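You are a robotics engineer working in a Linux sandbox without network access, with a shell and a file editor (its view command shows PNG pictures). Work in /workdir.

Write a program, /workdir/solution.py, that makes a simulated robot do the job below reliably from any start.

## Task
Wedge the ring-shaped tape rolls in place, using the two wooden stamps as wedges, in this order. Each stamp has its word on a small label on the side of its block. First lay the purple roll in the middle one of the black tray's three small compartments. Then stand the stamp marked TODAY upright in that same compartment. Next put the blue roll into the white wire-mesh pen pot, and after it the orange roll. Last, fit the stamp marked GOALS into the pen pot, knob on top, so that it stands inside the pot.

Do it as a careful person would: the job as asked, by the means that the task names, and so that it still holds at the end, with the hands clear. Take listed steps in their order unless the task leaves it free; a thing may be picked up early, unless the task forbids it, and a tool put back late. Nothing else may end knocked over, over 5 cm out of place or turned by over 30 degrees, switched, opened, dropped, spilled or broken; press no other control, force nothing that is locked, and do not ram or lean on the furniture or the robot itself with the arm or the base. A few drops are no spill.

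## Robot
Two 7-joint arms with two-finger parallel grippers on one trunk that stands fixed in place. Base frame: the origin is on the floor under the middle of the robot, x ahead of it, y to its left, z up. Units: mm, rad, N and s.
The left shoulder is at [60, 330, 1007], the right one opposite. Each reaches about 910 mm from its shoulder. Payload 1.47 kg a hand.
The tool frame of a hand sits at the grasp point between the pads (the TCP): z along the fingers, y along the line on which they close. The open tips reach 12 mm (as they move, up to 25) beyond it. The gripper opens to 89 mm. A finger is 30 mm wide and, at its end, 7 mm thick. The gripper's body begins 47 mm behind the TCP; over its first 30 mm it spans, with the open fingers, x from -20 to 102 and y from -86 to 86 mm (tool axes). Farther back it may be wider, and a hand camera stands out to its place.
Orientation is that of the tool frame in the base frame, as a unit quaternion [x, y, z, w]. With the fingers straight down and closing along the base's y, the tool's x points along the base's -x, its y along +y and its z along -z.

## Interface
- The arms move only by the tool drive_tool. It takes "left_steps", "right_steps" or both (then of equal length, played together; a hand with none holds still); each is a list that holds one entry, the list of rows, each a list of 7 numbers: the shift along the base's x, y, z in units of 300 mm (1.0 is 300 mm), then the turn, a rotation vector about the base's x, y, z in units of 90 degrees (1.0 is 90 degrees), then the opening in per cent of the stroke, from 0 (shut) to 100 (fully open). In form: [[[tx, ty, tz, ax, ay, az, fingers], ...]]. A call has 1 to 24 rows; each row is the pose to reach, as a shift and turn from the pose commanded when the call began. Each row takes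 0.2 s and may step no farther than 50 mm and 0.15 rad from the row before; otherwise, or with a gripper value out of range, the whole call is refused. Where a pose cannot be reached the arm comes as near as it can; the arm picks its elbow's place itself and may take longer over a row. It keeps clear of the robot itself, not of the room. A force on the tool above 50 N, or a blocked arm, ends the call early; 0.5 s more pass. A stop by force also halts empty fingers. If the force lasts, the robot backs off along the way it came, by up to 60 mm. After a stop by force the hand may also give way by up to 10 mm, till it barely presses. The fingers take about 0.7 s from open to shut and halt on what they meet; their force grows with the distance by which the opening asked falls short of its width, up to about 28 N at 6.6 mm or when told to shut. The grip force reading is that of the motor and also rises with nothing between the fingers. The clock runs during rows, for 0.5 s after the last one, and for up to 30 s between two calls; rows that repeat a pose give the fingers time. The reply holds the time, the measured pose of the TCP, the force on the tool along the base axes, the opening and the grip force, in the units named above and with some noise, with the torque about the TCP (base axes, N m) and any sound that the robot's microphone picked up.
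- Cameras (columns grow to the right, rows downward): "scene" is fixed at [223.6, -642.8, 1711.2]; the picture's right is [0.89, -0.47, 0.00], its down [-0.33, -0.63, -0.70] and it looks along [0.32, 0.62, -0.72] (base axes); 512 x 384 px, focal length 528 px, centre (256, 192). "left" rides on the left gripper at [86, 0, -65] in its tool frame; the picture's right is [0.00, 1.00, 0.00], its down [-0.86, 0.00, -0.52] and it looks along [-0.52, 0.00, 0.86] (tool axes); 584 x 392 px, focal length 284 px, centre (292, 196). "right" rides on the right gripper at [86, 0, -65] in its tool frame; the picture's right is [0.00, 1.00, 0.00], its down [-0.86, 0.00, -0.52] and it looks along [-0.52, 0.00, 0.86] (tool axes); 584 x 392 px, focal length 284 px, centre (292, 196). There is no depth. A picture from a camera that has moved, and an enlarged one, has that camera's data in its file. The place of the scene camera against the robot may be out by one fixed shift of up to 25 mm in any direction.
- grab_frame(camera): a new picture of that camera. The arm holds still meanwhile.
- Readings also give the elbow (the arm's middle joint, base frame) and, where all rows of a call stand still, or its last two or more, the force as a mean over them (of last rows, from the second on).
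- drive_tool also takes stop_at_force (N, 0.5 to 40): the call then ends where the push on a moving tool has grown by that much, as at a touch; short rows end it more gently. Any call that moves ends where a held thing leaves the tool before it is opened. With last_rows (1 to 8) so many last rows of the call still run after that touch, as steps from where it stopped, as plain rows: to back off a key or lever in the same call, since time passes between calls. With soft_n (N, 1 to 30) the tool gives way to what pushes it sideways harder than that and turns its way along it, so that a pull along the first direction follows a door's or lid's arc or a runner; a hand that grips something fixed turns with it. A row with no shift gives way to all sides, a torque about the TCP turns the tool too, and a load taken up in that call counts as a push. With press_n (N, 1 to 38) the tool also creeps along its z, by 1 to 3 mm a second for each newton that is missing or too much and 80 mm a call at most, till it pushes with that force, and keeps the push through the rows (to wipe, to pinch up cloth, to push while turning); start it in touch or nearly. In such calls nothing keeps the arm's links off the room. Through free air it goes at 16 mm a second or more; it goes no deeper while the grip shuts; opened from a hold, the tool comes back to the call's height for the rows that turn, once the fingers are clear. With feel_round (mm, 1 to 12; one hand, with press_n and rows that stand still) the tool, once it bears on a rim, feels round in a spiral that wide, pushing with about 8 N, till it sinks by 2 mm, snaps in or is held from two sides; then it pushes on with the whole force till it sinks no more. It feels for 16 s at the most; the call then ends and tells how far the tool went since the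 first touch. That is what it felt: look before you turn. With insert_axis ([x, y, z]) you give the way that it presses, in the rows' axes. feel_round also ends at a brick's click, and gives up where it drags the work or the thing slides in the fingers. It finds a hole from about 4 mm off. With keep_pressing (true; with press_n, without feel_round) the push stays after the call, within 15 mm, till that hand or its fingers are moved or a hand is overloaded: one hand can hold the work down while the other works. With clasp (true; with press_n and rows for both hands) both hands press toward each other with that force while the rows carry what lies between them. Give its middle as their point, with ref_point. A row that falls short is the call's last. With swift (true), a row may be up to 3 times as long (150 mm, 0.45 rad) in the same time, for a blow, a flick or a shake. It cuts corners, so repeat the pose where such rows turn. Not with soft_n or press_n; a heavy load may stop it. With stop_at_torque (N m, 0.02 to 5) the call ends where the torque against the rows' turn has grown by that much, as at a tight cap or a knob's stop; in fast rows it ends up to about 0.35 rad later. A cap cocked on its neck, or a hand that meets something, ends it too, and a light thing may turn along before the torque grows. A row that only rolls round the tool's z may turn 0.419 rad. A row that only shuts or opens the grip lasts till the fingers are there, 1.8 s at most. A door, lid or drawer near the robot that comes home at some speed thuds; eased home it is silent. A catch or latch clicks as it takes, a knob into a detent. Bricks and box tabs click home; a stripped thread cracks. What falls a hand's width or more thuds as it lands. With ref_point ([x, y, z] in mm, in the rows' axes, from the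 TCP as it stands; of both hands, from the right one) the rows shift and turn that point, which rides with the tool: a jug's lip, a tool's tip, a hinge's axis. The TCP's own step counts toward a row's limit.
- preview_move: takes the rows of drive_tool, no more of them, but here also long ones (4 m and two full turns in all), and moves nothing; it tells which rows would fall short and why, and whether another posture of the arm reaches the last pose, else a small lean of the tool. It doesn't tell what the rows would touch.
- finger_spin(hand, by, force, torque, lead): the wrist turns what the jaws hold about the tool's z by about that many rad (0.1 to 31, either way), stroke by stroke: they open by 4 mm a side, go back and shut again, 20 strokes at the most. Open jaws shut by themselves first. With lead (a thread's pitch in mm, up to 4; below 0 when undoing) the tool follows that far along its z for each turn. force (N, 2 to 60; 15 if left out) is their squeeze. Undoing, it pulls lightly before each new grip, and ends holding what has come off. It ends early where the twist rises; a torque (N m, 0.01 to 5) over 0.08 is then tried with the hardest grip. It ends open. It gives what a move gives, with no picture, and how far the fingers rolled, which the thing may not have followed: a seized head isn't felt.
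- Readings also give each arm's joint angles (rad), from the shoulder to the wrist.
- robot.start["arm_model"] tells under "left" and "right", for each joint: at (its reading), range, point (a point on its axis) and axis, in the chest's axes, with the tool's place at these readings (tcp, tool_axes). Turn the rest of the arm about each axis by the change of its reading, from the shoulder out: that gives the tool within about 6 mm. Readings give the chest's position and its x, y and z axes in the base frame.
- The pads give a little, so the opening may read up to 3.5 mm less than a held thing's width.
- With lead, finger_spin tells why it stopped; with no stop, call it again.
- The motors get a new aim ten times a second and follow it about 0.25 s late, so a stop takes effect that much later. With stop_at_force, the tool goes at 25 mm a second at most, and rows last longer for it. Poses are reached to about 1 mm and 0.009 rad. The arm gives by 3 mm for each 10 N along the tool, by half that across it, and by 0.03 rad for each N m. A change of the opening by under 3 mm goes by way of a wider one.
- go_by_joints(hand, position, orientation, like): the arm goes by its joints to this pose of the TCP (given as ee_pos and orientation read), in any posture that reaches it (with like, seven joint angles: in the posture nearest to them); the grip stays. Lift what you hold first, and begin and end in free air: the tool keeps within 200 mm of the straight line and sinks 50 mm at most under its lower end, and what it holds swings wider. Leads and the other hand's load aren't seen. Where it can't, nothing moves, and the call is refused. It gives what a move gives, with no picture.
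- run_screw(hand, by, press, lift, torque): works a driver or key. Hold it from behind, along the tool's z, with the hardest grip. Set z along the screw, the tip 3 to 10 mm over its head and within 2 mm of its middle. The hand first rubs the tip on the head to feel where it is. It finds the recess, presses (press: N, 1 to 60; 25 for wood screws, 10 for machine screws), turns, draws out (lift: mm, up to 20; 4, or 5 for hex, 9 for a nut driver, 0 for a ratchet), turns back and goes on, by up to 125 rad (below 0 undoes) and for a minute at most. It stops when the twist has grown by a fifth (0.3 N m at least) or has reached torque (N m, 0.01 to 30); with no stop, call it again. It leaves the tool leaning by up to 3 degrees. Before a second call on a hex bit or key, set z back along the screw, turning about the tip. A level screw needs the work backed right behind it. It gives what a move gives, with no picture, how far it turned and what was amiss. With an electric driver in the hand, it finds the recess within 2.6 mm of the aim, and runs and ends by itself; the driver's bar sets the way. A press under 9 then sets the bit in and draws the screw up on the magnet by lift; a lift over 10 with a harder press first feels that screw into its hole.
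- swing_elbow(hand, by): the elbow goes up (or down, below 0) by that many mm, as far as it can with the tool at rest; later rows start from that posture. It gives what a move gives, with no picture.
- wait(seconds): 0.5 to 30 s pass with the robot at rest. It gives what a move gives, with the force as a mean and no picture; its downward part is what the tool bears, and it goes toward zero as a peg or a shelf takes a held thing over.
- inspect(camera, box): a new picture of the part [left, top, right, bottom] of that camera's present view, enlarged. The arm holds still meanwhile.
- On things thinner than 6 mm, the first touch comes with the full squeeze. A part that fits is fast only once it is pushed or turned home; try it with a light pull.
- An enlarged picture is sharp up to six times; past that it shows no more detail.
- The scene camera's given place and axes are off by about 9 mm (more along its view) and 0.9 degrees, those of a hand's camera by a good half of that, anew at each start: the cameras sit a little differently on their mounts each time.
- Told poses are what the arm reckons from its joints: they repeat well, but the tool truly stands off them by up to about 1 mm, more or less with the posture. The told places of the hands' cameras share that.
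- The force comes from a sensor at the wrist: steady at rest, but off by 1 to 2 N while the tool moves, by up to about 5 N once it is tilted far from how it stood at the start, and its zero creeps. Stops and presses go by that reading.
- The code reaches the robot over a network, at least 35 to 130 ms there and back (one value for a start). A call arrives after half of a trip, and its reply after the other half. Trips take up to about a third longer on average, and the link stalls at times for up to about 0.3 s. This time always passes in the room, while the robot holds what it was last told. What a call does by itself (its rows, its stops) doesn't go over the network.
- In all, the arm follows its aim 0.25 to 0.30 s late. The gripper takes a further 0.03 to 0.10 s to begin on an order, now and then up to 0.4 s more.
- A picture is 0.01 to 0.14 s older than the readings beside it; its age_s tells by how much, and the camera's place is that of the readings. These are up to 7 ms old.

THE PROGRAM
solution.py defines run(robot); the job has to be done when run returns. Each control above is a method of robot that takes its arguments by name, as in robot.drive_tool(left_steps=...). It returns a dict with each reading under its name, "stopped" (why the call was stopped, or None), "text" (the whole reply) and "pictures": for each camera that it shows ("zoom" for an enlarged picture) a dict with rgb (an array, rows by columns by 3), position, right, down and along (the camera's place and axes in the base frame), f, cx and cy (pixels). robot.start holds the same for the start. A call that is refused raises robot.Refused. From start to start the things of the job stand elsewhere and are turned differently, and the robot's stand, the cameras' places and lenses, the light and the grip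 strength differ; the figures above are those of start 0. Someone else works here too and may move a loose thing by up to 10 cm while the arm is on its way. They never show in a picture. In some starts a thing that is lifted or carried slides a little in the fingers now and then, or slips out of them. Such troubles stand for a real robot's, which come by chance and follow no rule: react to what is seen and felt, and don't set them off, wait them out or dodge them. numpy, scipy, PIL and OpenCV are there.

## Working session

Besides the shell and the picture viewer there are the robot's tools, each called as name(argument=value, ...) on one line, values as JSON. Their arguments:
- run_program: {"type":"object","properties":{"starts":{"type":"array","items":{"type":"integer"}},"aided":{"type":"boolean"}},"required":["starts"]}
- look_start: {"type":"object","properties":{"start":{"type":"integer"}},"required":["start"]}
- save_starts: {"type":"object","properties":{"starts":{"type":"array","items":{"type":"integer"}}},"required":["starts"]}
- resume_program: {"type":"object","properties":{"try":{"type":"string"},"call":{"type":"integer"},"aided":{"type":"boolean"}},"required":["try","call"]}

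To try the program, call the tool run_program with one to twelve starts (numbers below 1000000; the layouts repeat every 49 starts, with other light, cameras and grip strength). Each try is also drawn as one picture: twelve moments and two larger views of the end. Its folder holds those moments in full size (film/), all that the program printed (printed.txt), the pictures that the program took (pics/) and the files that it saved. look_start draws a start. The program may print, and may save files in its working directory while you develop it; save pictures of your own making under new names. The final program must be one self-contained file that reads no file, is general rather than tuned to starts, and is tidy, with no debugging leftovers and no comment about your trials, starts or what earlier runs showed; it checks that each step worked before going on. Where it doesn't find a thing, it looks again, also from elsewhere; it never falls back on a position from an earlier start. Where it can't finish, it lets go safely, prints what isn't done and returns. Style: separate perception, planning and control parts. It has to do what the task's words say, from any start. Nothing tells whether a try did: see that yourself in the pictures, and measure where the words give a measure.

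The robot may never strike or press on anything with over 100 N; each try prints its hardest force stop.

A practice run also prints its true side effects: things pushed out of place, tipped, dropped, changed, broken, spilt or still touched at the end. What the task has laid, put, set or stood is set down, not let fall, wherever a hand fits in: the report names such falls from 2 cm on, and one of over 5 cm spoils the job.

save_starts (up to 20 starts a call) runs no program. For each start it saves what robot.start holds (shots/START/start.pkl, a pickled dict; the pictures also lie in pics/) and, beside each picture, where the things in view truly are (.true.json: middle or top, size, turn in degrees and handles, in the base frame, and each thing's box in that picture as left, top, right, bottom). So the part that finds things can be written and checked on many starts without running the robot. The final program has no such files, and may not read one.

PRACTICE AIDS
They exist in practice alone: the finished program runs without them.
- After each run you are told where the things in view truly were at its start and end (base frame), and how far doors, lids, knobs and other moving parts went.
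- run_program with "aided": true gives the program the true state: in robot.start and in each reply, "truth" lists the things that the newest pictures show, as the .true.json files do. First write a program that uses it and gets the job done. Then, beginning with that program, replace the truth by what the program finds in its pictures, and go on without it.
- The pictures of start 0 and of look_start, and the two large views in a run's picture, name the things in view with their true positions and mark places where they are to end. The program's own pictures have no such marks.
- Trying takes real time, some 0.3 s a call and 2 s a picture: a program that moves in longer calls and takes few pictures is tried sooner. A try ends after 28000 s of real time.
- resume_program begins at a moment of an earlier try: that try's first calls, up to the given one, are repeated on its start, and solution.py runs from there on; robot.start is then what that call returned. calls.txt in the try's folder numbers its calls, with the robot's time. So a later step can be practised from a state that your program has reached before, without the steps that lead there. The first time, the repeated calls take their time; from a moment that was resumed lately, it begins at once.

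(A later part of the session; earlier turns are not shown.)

```bash
cd /workdir && cat dev/p5_plan.py
```

```text
# ======================================================================================
# Planning: reach and clearance
# ======================================================================================

class ArmModel:
    """The kinematics of one arm, for many poses at a time."""

    SPAN = 645.0                                     # from shoulder to wrist, a little short of full stretch

    def __init__(self, start, hand):
        model = start["arm_model"][hand]
        chest = pose(start["chest position"], np.transpose(start["chest axes"]))
        self.readings, self.limits = np.array(model["at"]), np.array(model["range"]) + [0.15, -0.15]
        self.limits[4], self.limits[5, 0] = (-2.3, 2.3), 0.18
        self.points, self.axes = apply(chest, model["point"]), unit(np.array(model["axis"]) @ chest[:3, :3].T)
        self.tool = chest @ pose(model["tcp"], Rotation.from_matrix(np.transpose(model["tool_axes"])).as_matrix())
        self.shoulder = self.points[0]

    def forward(self, angles):
        """Tool poses, and a point and the axis of each joint, for rows of joint angles."""
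        rotations, shifts = np.tile(np.eye(3), (len(angles), 1, 1)), np.zeros((len(angles), 3))
        points, axes = [], []
        for point, axis, change in zip(self.points, self.axes, (angles - self.readings).T):
            points.append(rotations @ point + shifts)
            axes.append(rotations @ axis)
            cross, change = np.cross(np.eye(3), axis), change[:, None, None]
            rotations = rotations @ (np.eye(3) + np.sin(change) * cross + (1 - np.cos(change)) * (cross @ cross))
            shifts = points[-1] - rotations @ point
        tools = np.concatenate([rotations, shifts[..., None]], 2) @ self.tool
        return tools, np.stack(points, 1), np.stack(axes, 1)

    def solve(self, tools):
        """Joint angles for each pose, and how awkward they are (infinite: out of reach).

        The elbow is up and the wrist always bent the same way: where it comes straight, the arm may flip over.
        """
        outward = tools[:, :3, 3] - 150.0 * tools[:, :3, 2] - self.shoulder
        azimuth = np.arctan2(outward[:, 1], outward[:, 0])
        twist = wrapped(np.arctan2(tools[:, 0, 1], -tools[:, 1, 1]) - azimuth, 2 * np.pi)
        angles = np.tile([0.0, 0.3, 0.0, 1.4, 0.0, 1.1, 0.0], (len(tools), 1))
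        angles[:, 0], angles[:, 6] = azimuth * self.axes[0, 2], -twist * self.axes[0, 2]
        for _ in range(18):
            reached, points, axes = self.forward(angles)
            error = np.hstack([(tools[:, :3, 3] - reached[:, :, 3]) / 300.0,
                               np.cross(reached[:, :, :3], tools[:, :3, :3], axis=1).sum(2) / 2])
            motions = np.concatenate([np.cross(axes, reached[:, None, :, 3] - points) / 300.0, axes], 2)
            motions[:, 2] = 0.0
            normal = motions.transpose(0, 2, 1) @ motions + 1e-4 * np.eye(6)
            step = (motions @ np.linalg.solve(normal, error[..., None]))[..., 0]
            step *= 0.4 / np.maximum(np.abs(step).max(1, keepdims=True), 0.4)
            angles = np.clip(angles + step, *self.limits.T)
        span = np.linalg.norm(points[:, 5] - self.shoulder, axis=1)
        roll, bend, spin = angles[:, 4:].T
        effort = ((np.maximum(span - 605.0, 0.0) / 30.0) ** 2 + (np.maximum(0.5 - bend, 0.0) / 0.2) ** 2
                  + (roll / 1.4) ** 2 + (spin / 2.0) ** 4)
        facing_right_way = np.einsum("nij,nij->n", reached[:, :, :3], tools[:, :3, :3]) > 2.9
        return angles, np.where((np.abs(error).max(1) < 0.003) & facing_right_way & (span < self.SPAN), effort, np.inf)

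    def within_reach(self, tools):
        """The poses, each drawn toward the shoulder as far as it takes to reach it."""
        tools, beyond = tools.copy(), np.arange(len(tools))
        for _ in range(12):
            wrists = tools[beyond, :3, 3] - 247.0 * tools[beyond, :3, 2] - self.shoulder
            far = ~np.isfinite(self.solve(tools[beyond])[1]) & (np.linalg.norm(wrists, axis=1) > self.SPAN - 60.0)
            beyond = beyond[far]
            if not len(beyond):
                break
            tools[beyond, :2, 3] -= 8.0 * unit(wrists[far, :2])
        return tools


BODY_BOXES = (((-20, -52, -77), (20, 52, -47)), ((-37, -52, -150), (37, 52, -77)), ((-55, -25, -125), (-37, 25, -90)),
              ((20, -25, -90), (75, 25, -60)), ((70, -46, -95), (102, 46, -47)), ((-44, -44, -290), (44, 44, -150)))
ASLANT = 0.33                                        # the steepest slope of the line on which the fingers close


def hand_points(opening):
    """Points on the fingers, the gripper's body, its camera and the wrist, in the tool frame."""
    spacings = itertools.cycle((3.8, 9.0, 5.0, 9.0, 13.0, 18.0))
    points = [box_wires(low, high, spacing) for (low, high), spacing in zip(finger_boxes(opening), spacings)]
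    return np.vstack(points + [box_wires(low, high, 18.0) for low, high in BODY_BOXES])


def clearances(scene, tools, points, ignoring):
    """For each tool pose, the least distance of the points from the job's things, the clutter and the desk."""
    result = np.zeros((3, len(tools)))
    for first in range(0, len(tools), 200):
        part = tools[first:first + 200].astype(np.float32)
        world = points.astype(np.float32) @ part[:, :3, :3].transpose(0, 2, 1) + part[:, None, :3, 3]
        gaps = scene.clearance(world, ignoring), scene.desk.clearance(world), world[..., 2] - scene.desk.height
        result[:, first:first + 200] = np.min(gaps, 2)
    return result


def separation(start, tools):
    """The level distance of poses from one pose, and about the angle between their axes."""
    alike = np.einsum("ij,...ij->...", start[:3, :3], tools[..., :3, :3])
    return np.linalg.norm(tools[..., :2, 3] - start[:2, 3], axis=-1), np.sqrt(np.maximum(3.0 - alike, 0.0))


def travel_costs(start, tools):
    """A slight preference for poses near the present one."""
    way, angle = separation(start, tools)
    return 0.25 * angle + 0.1 * np.sqrt(way / 20.0)


def setback_costs(scene, tools):
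    """A strong dislike of poses like those at which something went wrong before."""
    costs = np.zeros(len(tools))
    for setback in scene.setbacks:
        way, angle = separation(setback, tools)
        costs += 4.0 * (way + 60.0 * angle < 35.0)
    return costs


def working_costs(scene, model, tools, lift, openings, ignoring):
    """The cost of working at each tool pose and of rising from it; infinite where that can't be done."""
    shape, tools = tools.shape[:-2], tools.reshape(-1, 4, 4)
    _, first, spread = np.unique(tools.reshape(-1, 16).round(2) + 0.0, axis=0, return_index=True, return_inverse=True)
    tools, lift = tools[first], np.broadcast_to(lift, shape).ravel()[first]
    leans = np.degrees(np.arccos(np.clip(-tools[:, 2, 2], -1.0, 1.0)))
    costs = np.where((leans < 75.0) & (np.abs(tools[:, 2, 1]) < ASLANT), (leans / 50.0) ** 2, np.inf)
    for rise in (0.0, 1.0):
        able = np.isfinite(costs)
        costs[able] += model.solve(shifted(tools, np.outer(rise * lift, UP))[able])[1] / 2
    able = np.isfinite(costs)
    things, clutter, desk = np.min([clearances(scene, tools[able], hand_points(opening), ignoring)
                                    for opening in openings], 0)
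    costs[able] += (np.where((things > 1.0) & (desk > 1.5), 5.0 * np.exp(-things / 3.0), np.inf)
                    + 3.0 * np.exp(-np.maximum(clutter, 0.0) / 8.0) + 0.1 * np.maximum(-clutter, 0.0))
    return (costs + setback_costs(scene, tools))[spread.ravel()].reshape(shape)


def sweep(model, start, goal):
    """Poses from start to goal that swing about the shoulder, with the wrist unwinding on the way."""
    ends = []
    for tool in (start, goal):
        outward = tool[:3, 3] - model.shoulder
        azimuth, yaw = heading(outward), heading([-tool[1, 1], tool[0, 1]])
        ends.append([azimuth, np.hypot(*outward[:2]), outward[2], wrapped(yaw - azimuth),
                     *turn_between(pose(rotation=hand_axes(0.0, 0.0)), pose(rotation=yawed(-yaw)) @ tool)])
    change = np.abs(np.subtract(*ends))
    count = int(max(change[0] / 2.0, change[1] / 25.0, change[3] / 6.0, change[4:].max() / 0.1)) + 2
    return np.array([pose(model.shoulder + yawed(azimuth) @ [radius, 0.0, height],
                          yawed(azimuth + twist) @ turn(lean) @ hand_axes(0.0, 0.0))
                     for azimuth, radius, height, twist, *lean in np.linspace(*ends, count)])


def cheapest_lanes(points, tolls):
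    """The cheapest way through points given by station and lane, from the first middle lane to the last."""
    lanes = np.arange(points.shape[1])
    totals, origins = np.where(lanes == len(lanes) // 2, 0.0, np.inf), []
    for before, here, toll in zip(points, points[1:], tolls[1:]):
        lengths = np.hypot(np.linalg.norm(here[:, None] - before, axis=2), 10.0)
        options = np.where(np.abs(lanes[:, None] - lanes) <= 3, totals + lengths * toll[:, None], np.inf)
        totals = options.min(1)
        origins.append(options.argmin(1))
    way = [len(lanes) // 2]
    for origin in origins[::-1]:
        way.append(origin[way[-1]])
    return way[::-1]


def plan_route(scene, arm, goal, wary_of=(), headroom=24.0):
    """Poses that lead an arm to a goal, over everything on the way.

    An empty hand stays higher than any thing of the job could stand.  A load is carried low, and over bare desk
    away from its edge where a small detour allows that.
    """
    across, desk = sweep(arm.model, arm.pose, goal), scene.desk
    if arm.held and isinstance(arm.load.shape, Roll) and not arm.steady:
        # A roll on edge would run away if it slipped out, so it gets its last lean before it is carried off.
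        turned = pose(arm.pose[:3, 3], yawed(heading(arm.pose[:, 1]) - heading(goal[:, 1])) @ goal[:3, :3])
        if np.isfinite(arm.model.solve(shifted(turned, UP * 20.0)[None])[1][0]):
            across = np.concatenate([sweep(arm.model, arm.pose, turned)[:-1], sweep(arm.model, turned, goal)])
    skyline = scene.skyline(arm.carried(), wary_of) + headroom
    if not arm.held:
        skyline = np.maximum(skyline, desk.height + Pot.HEIGHT + 20.0)
    world = arm.points() @ across[:, :3, :3].transpose(0, 2, 1) + across[:, None, :3, 3]
    lanes = []
    for aside in np.outer(np.linspace(-260.0, 260.0, 53), unit(np.cross(UP, goal[:3, 3] - arm.pose[:3, 3]))):
        rise = np.max(skyline[desk.grid.index(world + aside)] - world[..., 2], 1)
        lanes.append(shifted(across, aside + np.outer(rise if arm.held else np.maximum(rise, 0.0), UP)))
    nodes = np.stack(lanes, 1)
    tolls = 1.0 + np.minimum(arm.model.solve(nodes.reshape(-1, 4, 4))[1], 30.0).reshape(nodes.shape[:2])
    if arm.held:
        loads = (nodes @ arm.load.pose)[..., :3, 3]
        under = desk.grid.index(loads)
        tolls += (loads[..., 2] + skyline[under] - 2 * desk.height) / 40.0 + 8.0 * np.exp(-desk.inland[under] / 50.0)
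    route = nodes[np.arange(len(nodes)), cheapest_lanes(nodes[..., :3, 3], tolls)]
    heights = np.maximum(route[:, 2, 3], np.r_[arm.pose[2, 3], np.zeros(len(route) - 2), goal[2, 3]])
    way = np.cumsum(np.r_[0.0, np.linalg.norm(np.diff(route[:, :2, 3], axis=0), axis=1)])
    route[:, 2, 3] = np.max(heights - 0.7 * np.abs(way[:, None] - way), 1)
    return np.concatenate([arm.model.within_reach(route), [goal]])


def plan_viewpoint(scene, arm, target, directions, ranges, ignoring=()):
    """The cost and tool pose of the best view of a point from one of the given directions."""
    outward = heading(target - arm.model.shoulder)
    axes = [hand_axes(outward + yaw, lean) for yaw in range(-120, 121, 30) for lean in (-10, 5, 20, 35, 50)]
    tools, costs = [], []
    for rank, (direction, far) in enumerate(itertools.product(directions, ranges)):
        sight = target + np.outer(np.linspace(30.0, far, 20), direction)
        hidden = min(scene.clearance(sight, ignoring).min(), scene.desk.clearance(sight).min() + 10.0) < 6.0
        for rotation in axes:
            right, down, along = -direction @ rotation @ arm.camera.seat[:3, :3]
            if abs(right) < 0.55 * along and -0.45 * along < down < 0.05 * along:
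                tools.append(pose(sight[-1] - rotation @ arm.camera.seat[:3, 3], rotation))
                costs.append(0.04 * rank + 6.0 * hidden + 1.0 - along)
    if not tools:
        return np.inf, None
    tools = np.array(tools)
    costs = np.array(costs) + arm.model.solve(tools)[1] + travel_costs(arm.pose, tools) + setback_costs(scene, tools)
    able = np.isfinite(costs)
    costs[able] += np.where(clearances(scene, tools[able], arm.points(), arm.carried()).min(0) > 30.0, 0.0, np.inf)
    return costs.min(), tools[costs.argmin()]


def sight_lines(azimuths, elevations):
    return [yawed(azimuth) @ [np.cos(np.radians(up)), 0.0, np.sin(np.radians(up))]
            for azimuth in azimuths for up in elevations]


# ======================================================================================
# Planning: goals and grasps
# ======================================================================================

class Goal:
    """Where a thing is to go.  targets() gives the thing's possible poses there, and a cost for each."""

    container = None
    by_touch = True                                  # the thing is lowered until it bears on something
    leeway = 3.0                                     # how far above its target it may come to bear

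    def __init__(self, scene):
        self.scene = scene

    def frame(self):
        return self.scene.things[self.container].pose

    def rim(self):
        """The height that the thing has to pass over."""
        return self.frame()[2, 3] + SHAPES[self.container].HEIGHT

    def entry(self, targets):
        """The poses above the targets in which the thing is well clear of the rim."""
        return shifted(targets, np.maximum(self.rim() + 12.0 - targets[..., 2:3, 3], 15.0) * UP)

    def ways_in(self, target):
        """Series of poses, any one of which leads the thing from its entry past the rim."""
        return [[shifted(self.entry(target), -UP * way) for way in (6.0, 9.0)]]

    def shove(self, target):
        """A level shift to make just before the thing is set down."""
        return np.zeros(3)


class InCell(Goal):
    container = "tray"

    def frame(self):
        return super().frame() @ pose(Tray.CELL)

    def rim(self):
        return self.frame()[2, 3] + Tray.HEIGHT - Tray.FLOOR

    def contains(self, thing):
        x, y, z = apply(inverse(self.frame()), thing.pose[:3, 3])
        return abs(x) < Tray.CELL_END - 8.0 and abs(y) < 22.0 and abs(z) < 4.0 and tilt(thing.pose) < 8.0

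    def roll_offset(self):
        return apply(inverse(self.frame()), self.scene.things["purple"].middle)[0]


class RollInCell(InCell):
    """Flat at one end of the compartment, which leaves room for the stamp."""

    def targets(self):
        offsets = ((19.0, 0.0), (16.0, 0.1), (13.0, 0.7), (11.0, 2.0))
        options = [(target, cost) for side in (-1, 1) for offset, cost in offsets
                   for target in spun(self.frame() @ pose((side * offset, 0.0, 0.0)))]
        return map(np.array, zip(*options))

    def is_met(self, thing):
        return self.contains(thing) and abs(self.roll_offset()) > 9.0


class StampInCell(InCell):
    """Across the compartment in the gap beside the roll, and then up against the roll."""

    def targets(self):
        offset = self.roll_offset()
        middle = (offset - np.sign(offset) * (Roll.RADIUS + Tray.CELL_END)) / 2
        return np.array([self.frame() @ pose((middle, 0.0, 0.0), yawed(yaw)) for yaw in (90, -90)]), np.zeros(2)

    def shove(self, target):
        snug = np.sign(self.roll_offset()) * (Tray.CELL_END - 2 * Roll.RADIUS - Stamp.HALF[1] - 1.5)
        return self.frame()[:3, 0] * (snug - apply(inverse(self.frame()), target[:3, 3])[0])

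    def is_met(self, thing):
        return self.contains(thing)


class InPot(Goal):
    container = "pot"

    def pile(self):
        """Height of what the pot holds so far."""
        return Pot.FLOOR + sum(SHAPES[name].height for name in self.scene.contents["pot"] if name in SHAPES)


class RollInPot(InPot):
    """Level in the pot's mouth, over the roll that lies there, as deep as the fingers go without touching."""

    by_touch = False

    def targets(self):
        below = [apply(inverse(self.frame()), self.scene.things[name].middle) for name in self.scene.contents["pot"]]
        aside = below[-1][:2] * min(1.0, 10.0 / max(np.linalg.norm(below[-1][:2]), 1.0)) if below else (0.0, 0.0)
        options = [(target, 0.08 * (20.0 - depth)) for depth in (-3.0, 0.0, 3.0, 6.0, 9.0, 12.0, 16.0, 20.0)
                   for target in spun(self.frame() @ pose((*aside, Pot.HEIGHT - depth)))]
        return map(np.array, zip(*options))

    def is_met(self, thing):
        return distance(thing.pose, self.frame()) < Pot.INNER and thing.middle[2] < self.rim()


class StampInPot(InPot):
    """Upright on the rolls, in the middle of the pot."""

    leeway = 45.0

    def targets(self):
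        """The slightly raised ones are a last resort, for when the fingers would meet the rim."""
        options = [(target, 0.9 * short) for short in (0.0, 4.5, 9.0)
                   for target in spun(self.frame() @ pose(UP * (self.pile() + short)))]
        return map(np.array, zip(*options))

    def ways_in(self, target):
        """The block barely passes the rim: one end dips in and finds the wall, then the other end follows."""
        mouth = shifted(target, UP * (self.rim() - target[2, 3]))
        stages = ((-3.5, 10.0, 9.0), (-3.5, -1.5, 9.0), (1.0, -1.5, 9.0), (-0.3, -12.0, 7.0), (0.0, -16.0, 0.0))
        return [[mouth @ pose((end * along, 0.0, up), turn([0.0, end * np.radians(dip), 0.0]))
                 for along, up, dip in stages] for end in (-1, 1)]

    def is_met(self, thing):
        return (distance(thing.pose, self.frame()) < 25.0 and thing.pose[2, 3] < self.rim() - Stamp.SHOULDER
                and tilt(thing.pose) < 28.0)


class OnDesk(Goal):
    """At rest on a free spot, to be taken up anew."""

    leeway = 30.0

    def __init__(self, scene, kind, rest):
        super().__init__(scene)
        self.kind, self.rest = kind, rest

    def frame(self):
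        return self.rest

    def rim(self):
        """A toppled thing may have swung down in the fingers."""
        return self.rest[2, 3] + (15.0 if tilt(self.rest) < 30.0 else SHAPES[self.kind].height - 20.0)

    def targets(self):
        targets = [target for target in spun(self.rest)
                   if abs(Thing(self.kind, target).lowest - self.scene.desk.height) < 2.0]
        return np.array(targets), np.zeros(len(targets))


LEANS = (0.0, 10.0, 20.0, 28.0, 36.0, 44.0, 52.0, 58.0, 64.0)
TOPPLED_LEANS = (-45.0, -30.0, -15.0, 72.0, 90.0, 110.0)     # further ones for a thing that is not upright
PLAYS = ((15.0, 0.0), (7.0, 5.0))                    # how much wider than the thing the fingers open, and its cost
RELEASE_PLAY = 4.0
RELAY_COST = 3.5                                     # of setting a thing down on the way


@dataclass
class Grasps:
    """Tool poses in a thing's frame that share one opening, with a cost for each."""

    width: float
    play: float
    tools: np.ndarray
    costs: np.ndarray


def grasp_on(point, yaw, lean, width, from_edge, from_tip):
    """The tool pose whose pads meet a point at these distances from their lower edge and their tip."""
    axes = hand_axes(yaw, lean)
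    return pose(point - axes @ [(from_edge - 15.0) * np.copysign(1.0, lean), 0.0, fingertip(width) - from_tip], axes)


def usual_grasps(thing):
    """Across a roll's width or round a stamp's knob, with the fingers closing level to the thing."""
    shape, upright, options = thing.shape, tilt(thing.pose) < 10.0, []
    for lean in LEANS if upright else LEANS + TOPPLED_LEANS:
        if isinstance(shape, Roll):
            # Across the roll's width, with the pads' lowest corner that far below its top.
            ahead = np.copysign(np.clip(3.0 / max(np.tan(np.radians(abs(lean))), 1e-3), 2.5, 15.0), lean)
            for bite in sorted({min(bite, shape.height - 2.5) for bite in (7.5, 10.5, 14.0)}):
                corner = np.array([-ahead, 0.0, shape.height - bite])
                options.append((grasp_on(corner, 0.0, lean, shape.width, 0.0, 0.0), (8.0 / bite) ** 2))
        else:
            holds = [(15.0, 19.0, 0.0), (15.0, 13.0, 0.6), (11.0, 10.0, 1.4), (7.0, 7.0, 2.8)]
            holds += [] if upright else [(18.0, 10.0, 1.4), (21.0, 8.5, 2.2)]
            for yaw, (from_edge, from_tip, risk) in itertools.product(range(0, 360, 15), holds):
                options.append((grasp_on(shape.middle, yaw, lean, shape.width, from_edge, from_tip), risk))
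    tools, costs = map(np.array, zip(*options))
    return [Grasps(shape.width, play, tools, costs + cost) for play, cost in PLAYS]


def pinch_grasps(thing):
    """Any way to pinch a toppled thing from above, in which the fingers touch it only where they close on it."""
    for (width, axes, points), (play, cost) in itertools.product(thing.shape.pinches(thing.pose[2, :3]), PLAYS):
        tools, costs = [], []
        for closing, point, side, lean, from_tip in itertools.product(
                np.array(axes) @ thing.pose[:3, :3].T, apply(thing.pose, points), (-1, 1), (-15, 5, 25, 45), (6.0, 11.0)):
            if abs(closing[2]) < ASLANT:
                upright = hand_axes(heading(side * closing) + 90.0, lean)
                rotation = turn(np.cross(upright[:, 1], side * closing)) @ upright
                tools.append(pose(point - rotation[:, 2] * (fingertip(width) - from_tip), rotation))
                costs.append(cost + 12.0 / from_tip)
        stages = [(width + 3.0, 0.0)] + [(width + play, rise) for rise in (0.0, 10.0, 22.0, 36.0)]
        free = np.array([all(thing.gaps(apply(tool, hand_points(opening)) + UP * rise).min() > 0.3
                             for opening, rise in stages) for tool in tools], bool)
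        if free.any():
            yield Grasps(width, play, inverse(thing.pose) @ np.array(tools)[free], np.array(costs)[free])


def approach_lift(thing):
    """How far above a grasp the fingers are clear of the thing."""
    return 45.0 if tilt(thing.pose) < 30.0 else 55.0


def picking_costs(scene, arm, name, thing, grasps):
    """For each grasp, the cost and tool pose of the best way to take the thing by it."""
    tools = thing.guises()[None] @ grasps.tools[:, None]
    openings = grasps.width, grasps.width + grasps.play
    costs = working_costs(scene, arm.model, tools, approach_lift(thing), openings, [name]) + travel_costs(arm.pose, tools)
    return grasps.costs + costs.min(1), tools[np.arange(len(tools)), costs.argmin(1)]


def placing_costs(scene, arm, name, goal, grasps, width):
    """The cost of bringing a thing to each target of its goal by each grasp, and those targets."""
    targets, preference = goal.targets()
    tools = targets[None] @ grasps[:, None]
    lifts = (goal.entry(targets) - targets)[:, 2, 3]
    costs = working_costs(scene, arm.model, tools, lifts, (width + RELEASE_PLAY,), [name]) + preference
    return costs + (travel_costs(arm.pose, tools) if arm.held else 0.0), targets


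@dataclass
class Transfer:
    cost: float = np.inf
    arm: object = None
    goal: Goal = None
    tool: np.ndarray = None                          # where the thing is gripped
    grasp: np.ndarray = None                         # the same in the thing's frame
    width: float = 0.0
    play: float = 0.0


def best_transfer(scene, arms, name, thing, goal, choices=None):
    """The cheapest way for one arm to take a thing to a goal in one grasp."""
    best = Transfer()
    for grasps, arm in itertools.product(choices or usual_grasps(thing), arms):
        if grasps.costs.min() + 2.0 < best.cost:
            costs, tools = picking_costs(scene, arm, name, thing, grasps)
            able = costs < best.cost
            costs[able] += placing_costs(scene, arm, name, goal, grasps.tools[able], grasps.width)[0].min(1)
            if costs.min() < best.cost:
                index = costs.argmin()
                best = Transfer(costs[index], arm, goal, tools[index], grasps.tools[index], grasps.width, grasps.play)
    return best


def plan_way_in(arm, goal, target):
    """The tool poses that lead the held thing past the rim, by the way that suits the arm best."""
    ways = [np.array(way) @ inverse(arm.load.pose) for way in goal.ways_in(target)]
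    return min(ways, key=lambda tools: np.minimum(arm.model.solve(tools)[1], 20.0).sum())


def free_spots(scene, arms, name, count):
    """Bare places on the desk, well apart, that lie handy for all these arms."""
    points = scene.desk.grid.points(scene.desk.height + 2.0)[::2, ::2].reshape(-1, 3)
    room = np.minimum(scene.clearance(points, [name]), scene.desk.clearance(points) + 10.0)
    inland = scene.desk.inland[scene.desk.grid.index(points)]
    free = (room > 48.0) & (inland > 50.0) & ~scene.in_tray(points)
    costs = np.where(free, 6.0 * np.exp(-inland / 50.0) - room / 20.0, np.inf)
    for arm in arms:
        reach = np.linalg.norm(points[:, :2] - arm.model.shoulder[:2], axis=1)
        costs += (np.maximum(reach - 620.0, 0.0) / 80.0) ** 2 + (np.maximum(400.0 - reach, 0.0) / 80.0) ** 2
    costs += np.linalg.norm(points[:, :2] - scene.things[name].middle[:2], axis=1) / 600.0
    spots = []
    while len(spots) < count and np.isfinite(costs).any():
        spots.append(pose((*points[costs.argmin(), :2], scene.desk.height)))
        costs[np.linalg.norm(points[:, :2] - spots[-1][:2, 3], axis=1) < 120.0] = np.inf
    return spots


def toppled_rests(thing, spot):
    """Poses on a spot, facing all ways, in which a thing lies as it does now; and those into which it then sinks."""
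    for frame in spun(spot, 60.0):
        lying = frame @ thing.shape.lying
        axes = yawed(heading(lying[:, 2]) - heading(thing.pose[:, 2])) @ thing.pose[:3, :3]
        centre = axes @ thing.shape.flesh.mean(0)
        rest = pose(spot[:3, 3] - [*centre[:2], Thing(thing.kind, pose(rotation=axes)).lowest], axes)
        yield rest, rest if 85.0 < tilt(rest) < 112.0 else lying


def plan_transfer(scene, arms, name, goal):
    """The next transfer of a thing: to its goal, or to a spot from which that is reached better.

    A toppled thing that can't be stood up from where it lies is first laid down in the open, the right way round.
    """
    thing = scene.things[name]

    def cost_from(rest, aim):
        return RELAY_COST + best_transfer(scene, arms, name, Thing(thing.kind, rest), aim).cost

    def by_way_of(rest, onward, choices=None):
        if onward >= best.cost:
            return best
        first = best_transfer(scene, arms, name, thing, OnDesk(scene, thing.kind, rest), choices)
        first.cost += onward
        return first if first.cost < best.cost else best

    best = best_transfer(scene, arms, name, thing, goal)
    spots = free_spots(scene, arms, name, 3) if best.cost > 2.6 * RELAY_COST else []
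    costs = [cost_from(spot, goal) for spot in spots]
    for spot, onward in zip(spots, costs):
        best = by_way_of(spot, onward)
    for spot, onward in zip(spots, costs):
        if tilt(thing.pose) > 10.0 and best.cost > onward + 4.5 * RELAY_COST:
            choices = usual_grasps(thing) + list(pinch_grasps(thing))
            for rest, sunk in toppled_rests(thing, spot):
                best = by_way_of(rest, onward + cost_from(sunk, OnDesk(scene, thing.kind, spot)), choices)
    return best


def plan_drag(scene, arms, name):
    """An arm and two tool poses that drag a roll clear of the tray's walls, by a corner of the shut fingers in its hole."""
    roll, tray = scene.things[name], scene.things["tray"]
    if isinstance(roll.shape, Roll) and scene.in_tray(roll.middle):
        ways = Tray.MIDDLES - apply(inverse(tray.pose), roll.middle)[:2]
        way = tray.pose[:3, :2] @ ways[np.argmin(np.abs(ways) @ [1.0, 10.0])]
        way = unit(way) * (min(np.linalg.norm(way), 30.0) + 6.0)
        hole = apply(min(roll.guises(), key=tilt), UP * (roll.shape.height - 6.0))
        tools = np.array([grasp_on(hole, yaw, lean, 0.0, 0.0, 0.0) for yaw in range(0, 360, 15) for lean in (20, 30, 42)])
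        tools = np.stack([tools, shifted(tools, way)], 1)
        costs = np.array([working_costs(scene, arm.model, tools, 50.0, (0.0,), [name]).sum(1) for arm in arms])
        if np.isfinite(costs).any():
            arm, index = np.unravel_index(costs.argmin(), costs.shape)
            return arms[arm], *tools[index]
    return None
```

```bash
cd /workdir && cat dev/z_debug.py && cat dev/data.py && ls shots | head -5 && ls tmp | head -80 && cat tmp/ed.py
```

```text
# ---------------------------------------------------------------- dev harness
import pickle as _pk, time as _tm, traceback as _tb
np.set_printoptions(precision=1, suppress=True, linewidth=200)
_D = dict(t=0.0, depth=0, views=[], job=None, truth=None, n=0)
SPY = None
DROPS = 0.0
_f = open('log.txt', 'w')
def _log(*a):
    _f.write('%6.1f c%-3d %s%s\n' % (_D['t'], _D['n'], '  ' * _D['depth'], ' '.join(str(x) for x in a))); _f.flush()
def _ps(T):
    if T is None: return 'None'
    if T[2, 2] < -0.2:
        return '[%.1f %.1f %.1f y%.0f l%.0f r%.0f]' % (*T[:3, 3], heading([-T[1, 1], T[0, 1]]), np.degrees(np.arctan2(T[2, 0], -T[2, 2])), np.degrees(np.arcsin(T[2, 1])))
    return '[%.1f %.1f %.1f y%.1f t%.1f]' % (*T[:3, 3], heading(T[:, 0]), tilt(T))
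def _s(x):
    if isinstance(x, np.ndarray): return _ps(x) if x.shape == (4, 4) else str(x) if x.size < 8 else 'arr%s' % (x.shape,)
    if isinstance(x, Arm): return x.hand
    if isinstance(x, Goal): return type(x).__name__
    if isinstance(x, Transfer): return 'T(%.1f %s %s %s)' % (x.cost, x.arm and '%s w%.0f+%.0f' % (x.arm.hand, x.width, x.play), _ps(x.tool), _s(x.goal))
    if isinstance(x, Thing): return x.kind + _ps(x.pose)
    if isinstance(x, (list, tuple)): return '(' + ','.join(_s(y) for y in x[:3]) + (',..%d' % len(x) if len(x) > 3 else '') + ')'
    if isinstance(x, (View, Scene, Grasps)): return type(x).__name__[0]
    if isinstance(x, (float, np.floating)): return '%.2f' % x
    return str(x)[:30]
def _wrap(owner, name, enter=True, after=None):
    fn = getattr(owner, name) if owner else globals()[name]
    def w(*a, **k):
        args = ' '.join(_s(x) for x in (a[1:] if owner in (Worker, Job, Scene) else a))
        if enter: _log('>', name, args)
        if name == 'do_step': _D['step'] = args
        if name == 'lower' and 'StampInPot' in args: _D['spy'] = SPY
        _D['depth'] += 1; c = _tm.process_time()
        try: r = fn(*a, **k)
        except (Trouble, Hopeless) as e:
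            if not getattr(e, 'told', 0): _log('!!', type(e).__name__, e); e.told = 1
            raise
        finally: _D['depth'] -= 1
        c = _tm.process_time() - c
        if not enter or r is not None: _log('<' if enter else '=', name, '' if enter else args, '->', _s(r), after(r, *a) if after else '', 'cpu %.1f' % c if c > 1 and not enter else '')
        return r
    setattr(owner, name, w) if owner else globals().__setitem__(name, w)
def _truths():
    out = []
    for t in _D['truth'] or ():
        n = t['name']
        if n == 'washi tape roll' and 'centre' in t: out.append(('roll', np.array(t['centre'], float), t))
        elif n == 'rubber stamp' and 'centre' in t: out.append(('stamp', np.array(t['centre'], float), t))
        elif n == 'pen pot' and 'centre' in t: out.append(('pot', np.array(t['centre'], float), t))
        elif n == 'tray' and 'top' in t: out.append(('tray', np.array(t['top'], float), t))
    return out
def _err(thing):
    kind = 'roll' if isinstance(thing.shape, Roll) else thing.kind
    p = apply(thing.pose, Tray.CELL if kind == 'tray' else UP * 39 if kind == 'stamp' else thing.shape.middle)
    c = [(np.linalg.norm(p - q), p - q, t) for k, q, t in _truths() if k == kind]
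    if not c: return ''
    _, d, t = min(c, key=lambda e: e[0])
    return 'ERR %s' % d + (' yaw %.1f' % wrapped(heading(thing.pose[:, 0]) - t['yaw'], 180.) if kind in ('tray', 'stamp') else '')
class _Robot:
    def __init__(s, r): s._r = r; s.start = r.start; s.Refused = r.Refused
    def __getattr__(s, n):
        def call(**k):
            try: o = getattr(s._r, n)(**k)
            except s.Refused as e: _log('REFUSED', n, str(e)[:200]); raise
            finally: _D['n'] += 1
            _D['t'] = o.get('time_s') or _D['t']
            if o.get('pictures'): _D['pic'] = list(o['pictures'].values())[0]; _D['truth'] = o.get('truth')
            if n in ('drive_tool', 'go_by_joints'):
                h = k.get('hand') or ('left' if 'left_steps' in k else 'right')
                T = pose(o[h + '_ee_pos'], Rotation.from_quat(o[h + '_orientation']).as_matrix())
                odd = [l for l in o['text'].split('\n') if any(w in l.lower() for w in ('sound', 'short', 'thud', 'left the'))]
                _log('.', n[:5], h[0], len(k[h + '_steps'][0]) if n == 'drive_tool' else '', 'f' if 'stop_at_force' in k else '', _ps(T), 'w', o[h + '_grip_width'], 'F', o[h + '_wrist_force'], 'q', ' '.join('%.1f' % a for a in o[h + '_joint angles']), 'STOP ' + str(o['stopped'])[:90] if o['stopped'] else '', str(odd)[:200] if odd else '')
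                if _D.get('spy') and _D['spy'] in _D['step']:
                    _D['truth'] = s._r.grab_frame(camera='scene').get('truth')
                    P = [t for t in _truths() if t[0] == 'pot']
                    if P: _log('   SPY', [(k, q.tolist(), t['yaw']) for k, q, t in _truths() if np.linalg.norm(q - P[0][1]) < 120])
            return o
        return call
_vi = View.__init__
def _view_init(self, picture, camera, tool, opening):
    _vi(self, picture, camera, tool, opening)
    j = _D['job']; arm = [a for a in j.arms if a.camera is camera][0]; self.no = len(_D['views'])
    pic = {k: v for k, v in picture.items() if k != 'rgb'}; pic['png'] = cv2.imencode('.png', np.asarray(picture['rgb']))[1]
    _D['views'].append(dict(pic=pic, hand=arm.hand, tool=tool, opening=opening, seat=camera.seat, mount=camera.mount, cast=camera.cast.copy(), held=arm.held,
                            load=arm.load.pose.copy() if arm.held else None, things={n: t.pose.copy() for n, t in j.scene.things.items()}, truth=_D['truth'], call=_D['n']))
    _log('VIEW', self.no)
View.__init__ = _view_init
for _n in ('explore', 'recover', 'read_stamps', 'take', 'line_up', 'lower', 'let_go', 'put_aside', 'drag'): _wrap(Worker, _n)
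for _n in ('do_step', 'inspect', 'finish'): _wrap(Job, _n)
_wrap(Scene, 'take_in', False, lambda r, S, v: ''.join('\n            %s %s' % (n, _ps(t.pose)) for n, t in S.things.items()))
_wrap(Scene, 'track', False, lambda r, S, n, v, *a: _ps(S.things[n].pose) + ' s%.2f ' % edge_support(S.things[n].shape, S.things[n].pose, v) + _err(S.things[n]))
_wrap(Scene, 'search', False, lambda r, S, n, v, *a: _err(r[0][1]) if r else '')
_wrap(None, 'plan_transfer', False)
_wrap(None, 'fit_held', False, lambda r, t, v: 's%.2f d%s %s' % (r[1], np.r_[(apply(r[0], t.shape.middle) - t.middle) @ v.tool[:3, :3], np.degrees(turn_between(t.pose, r[0]) @ v.tool[:3, :3])], _err(Thing(t.kind, r[0]))))
_wrap(None, 'read_label', False, lambda r, v, f: str(np.array([100 * cv2.matchTemplate(label_picture(v, f), word_picture(w), cv2.TM_CCOEFF_NORMED).max() for w in WORDS])))
_tr = Worker.travel
def _travel(self, arm, target, wary_of=()):
    rng = _D.setdefault('rng', np.random.default_rng(int(abs(self.scene.things['tray'].pose[0, 3]) * 1000)))
    if DROPS and arm.held and arm.held not in _D.setdefault('dropped', set()) and wary_of:
        _D['dropped'].add(arm.held)
        if rng.random() < DROPS:
            for other in self.arms:
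                if other is not arm: self.park(other)
            route = plan_route(self.scene, arm, target, wary_of); k = int(rng.uniform(0.5, 0.97) * len(route))
            T = shifted(route[k], UP * 20); T = moved(T, np.r_[0, 0, 0, T[:3, 1] * rng.uniform(-0.9, 0.9) + T[:3, 0] * rng.uniform(-0.5, 0.5)])
            arm.follow(list(route[:k]) + [T]); _log('DROP', arm.held, _ps(arm.pose @ arm.load.pose))
            name, arm.held = arm.held, None
            arm.set_opening(70.0); arm.follow([shifted(arm.pose, UP * 50)]); arm.set_opening(0.0); arm.held = name
            raise Trouble('test drop')
    return _tr(self, arm, target, wary_of)
Worker.travel = _travel
_ji = Job.__init__
def _job_init(self, robot): _D['job'] = self; _ji(self, robot)
Job.__init__ = _job_init
_run = run
def run(robot):
    try: _run(_Robot(robot))
    except Exception: _log(_tb.format_exc()); print(_tb.format_exc()[-600:])
    j = _D['job']
    _log('END', j.undone, ''.join('\n            %s %s' % (n, _ps(t.pose)) for n, t in j.scene.things.items()), 'cpu', _tm.process_time())
    _pk.dump(dict(views=_D['views'], desk=j.scene.desk and {k: v for k, v in j.scene.desk.__dict__.items() if k != 'grid'}), open('views.pkl', 'wb'))
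import pickle,glob,sys,time,os
sys.path.insert(0,'/workdir/tmp')
import truth as _t, sheet as _s
sheet=_s.sheet; pic_of=_s.pic_of; truth=_t.truth
def load_parts(g,parts=None):
    src=''.join(open(p).read() for p in sorted(glob.glob('/workdir/dev/p[0-9]*.py')))
    open('/workdir/tmp/_all.py','w').write(src)
    exec(compile(src,'/workdir/tmp/_all.py','exec'),g)
load_parts(globals())
SV=[0,3,4,6,11,13,25,28,31,35,36,39]
def tool_of(o,h): return pose(o[h+'_ee_pos'],Rotation.from_quat(o[h+'_orientation']).as_matrix())
def survey_views(s,calib=False):
    S=pickle.load(open(f'/workdir/runs/007_start{s}/shots.pkl','rb')); st=S['start']
    C={h:Camera(st['pictures'][h],tool_of(st,h)) for h in HANDS}
    V={h:[View(S[f'{h}{i}']['pictures'][h],C[h],tool_of(S[f'{h}{i}pose'],h),88.9) for i in range(6)] for h in HANDS}
    return V,_t.truth(s)
class Dummy:
    def __init__(s,start): s.start=start
def show(ims,names=None,cols=3,W=584,H=392): sheet(ims,names or ['']*len(ims),'/workdir/tmp/v.png',cols,W,H)
def unlog(c): return np.clip(np.exp(c)-12,0,255).astype(np.uint8)
np.set_printoptions(precision=2,suppress=True,linewidth=170)
def true_things(T):
    c=T['cell']; R=yawed(c['yaw']); L=[Thing('tray',pose(np.array(c['top'])-R@Tray.CELL,R))]
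    for n in('purple','blue','orange','pot'): L.append(Thing(n,pose([*T[n]['centre'][:2],750])))
    for t in T['stamps']: L.append(Thing('stamp',pose([*t['centre'][:2],750],yawed(t['yaw']))))
    return L
def draw(view,models,k=1,crop=None,gamma=0.7):
    im=(255*(np.clip(view.colour-12,0,255)/255.)**gamma).astype(np.uint8); im=cv2.resize(im,None,fx=k,fy=k,interpolation=cv2.INTER_CUBIC)
    for shape,fr in models:
        r=shape.edges(apply(inverse(fr),view.eye)); p=view.project(apply(fr,r[:,:3])); ok=view.unblocked(p)
        for q,o in zip(p,ok):
            if abs(q).max()<3000: cv2.circle(im,tuple(np.round(((q+0.5)*k-0.5)*16).astype(int).tolist()),12,(0,255,0) if o or isinstance(shape,Fingers) else (255,0,0),-1,cv2.LINE_AA,4)
    if crop is not None:
        c=view.project(crop[0])*k; w,h=crop[1:]; x=int(np.clip(c[0]-w/2,0,max(0,im.shape[1]-w))); y=int(np.clip(c[1]-h/2,0,max(0,im.shape[0]-h))); im=im[y:y+h,x:x+w]
    return im
def run_views(run):
    p=glob.glob(f'/workdir/runs/{run}/views.pkl')[0]; D=pickle.load(open(p,'rb')); return D['views']
def view_of(v):
    cam=Camera.__new__(Camera); cam.seat,cam.mount,cam.cast=v['seat'],v['mount'],v['cast']; cam.size=np.array([584,392])
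    pic=dict(v['pic']); pic['rgb']=cv2.imdecode(pic['png'],1); return View(pic,cam,v['tool'],v['opening'])
def kind_of(n): return Scene.KINDS[n]
0
1
10
11
12
_all.py
cam0.pkl
cam11.pkl
cam13.pkl
cam25.pkl
cam28.pkl
cam3.pkl
cam31.pkl
cam35.pkl
cam36.pkl
cam39.pkl
cam4.pkl
cam6.pkl
e1.py
e2.py
e3.py
e30.py
e31.py
e32.py
e33.py
e34.py
e35.py
e4.py
e40.py
e41.py
e42.py
e43.py
e44.py
e45.py
e46.py
e47.py
e5.py
e6.py
e7.py
ed.py
ev.sh
log.py
m0.png
m12.png
m24.png
m36.png
mont.py
mount0.pkl
mount11.pkl
mount13.pkl
mount25.pkl
mount28.pkl
mount3.pkl
mount31.pkl
mount35.pkl
mount36.pkl
mount39.pkl
mount4.pkl
mount6.pkl
o0.txt
o1.txt
o2.txt
scene0.pkl
scene11.pkl
scene13.pkl
scene25.pkl
scene28.pkl
scene3.pkl
scene31.pkl
scene35.pkl
scene36.pkl
scene39.pkl
scene4.pkl
scene6.pkl
sheet.py
slips.py
sumlog.py
t1.py
t10.py
t11.py
t12.py
t13.py
t2.py
t3.py
t4.py
import re,sys
def rep(f,a,b):
    import glob
    p=glob.glob(f'/workdir/dev/{f}*.py')[0]; s=open(p).read()
    assert s.count(a)==1,(f,s.count(a),a[:80]); open(p,'w').write(s.replace(a,b))
def repdef(f,name,new):
    """replace a def/class (by its first line's start) up to the next line of the same or lower indent"""
    import glob
    p=glob.glob(f'/workdir/dev/{f}*.py')[0]; L=open(p).read().split('\n')
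    I=[i for i,l in enumerate(L) if l.strip().startswith(name)]; assert len(I)==1,(f,name,len(I))
    i=I[0]; ind=len(L[i])-len(L[i].lstrip()); j=i+1
    while j<len(L) and (not L[j].strip() or len(L[j])-len(L[j].lstrip())>ind): j+=1
    while not L[j-1].strip(): j-=1
    new=new.strip('\n')
    if not new:
        while j<len(L)-1 and not L[j].strip(): j+=1
    L[i:j]=new.split('\n') if new else []; open(p,'w').write('\n'.join(L))
```

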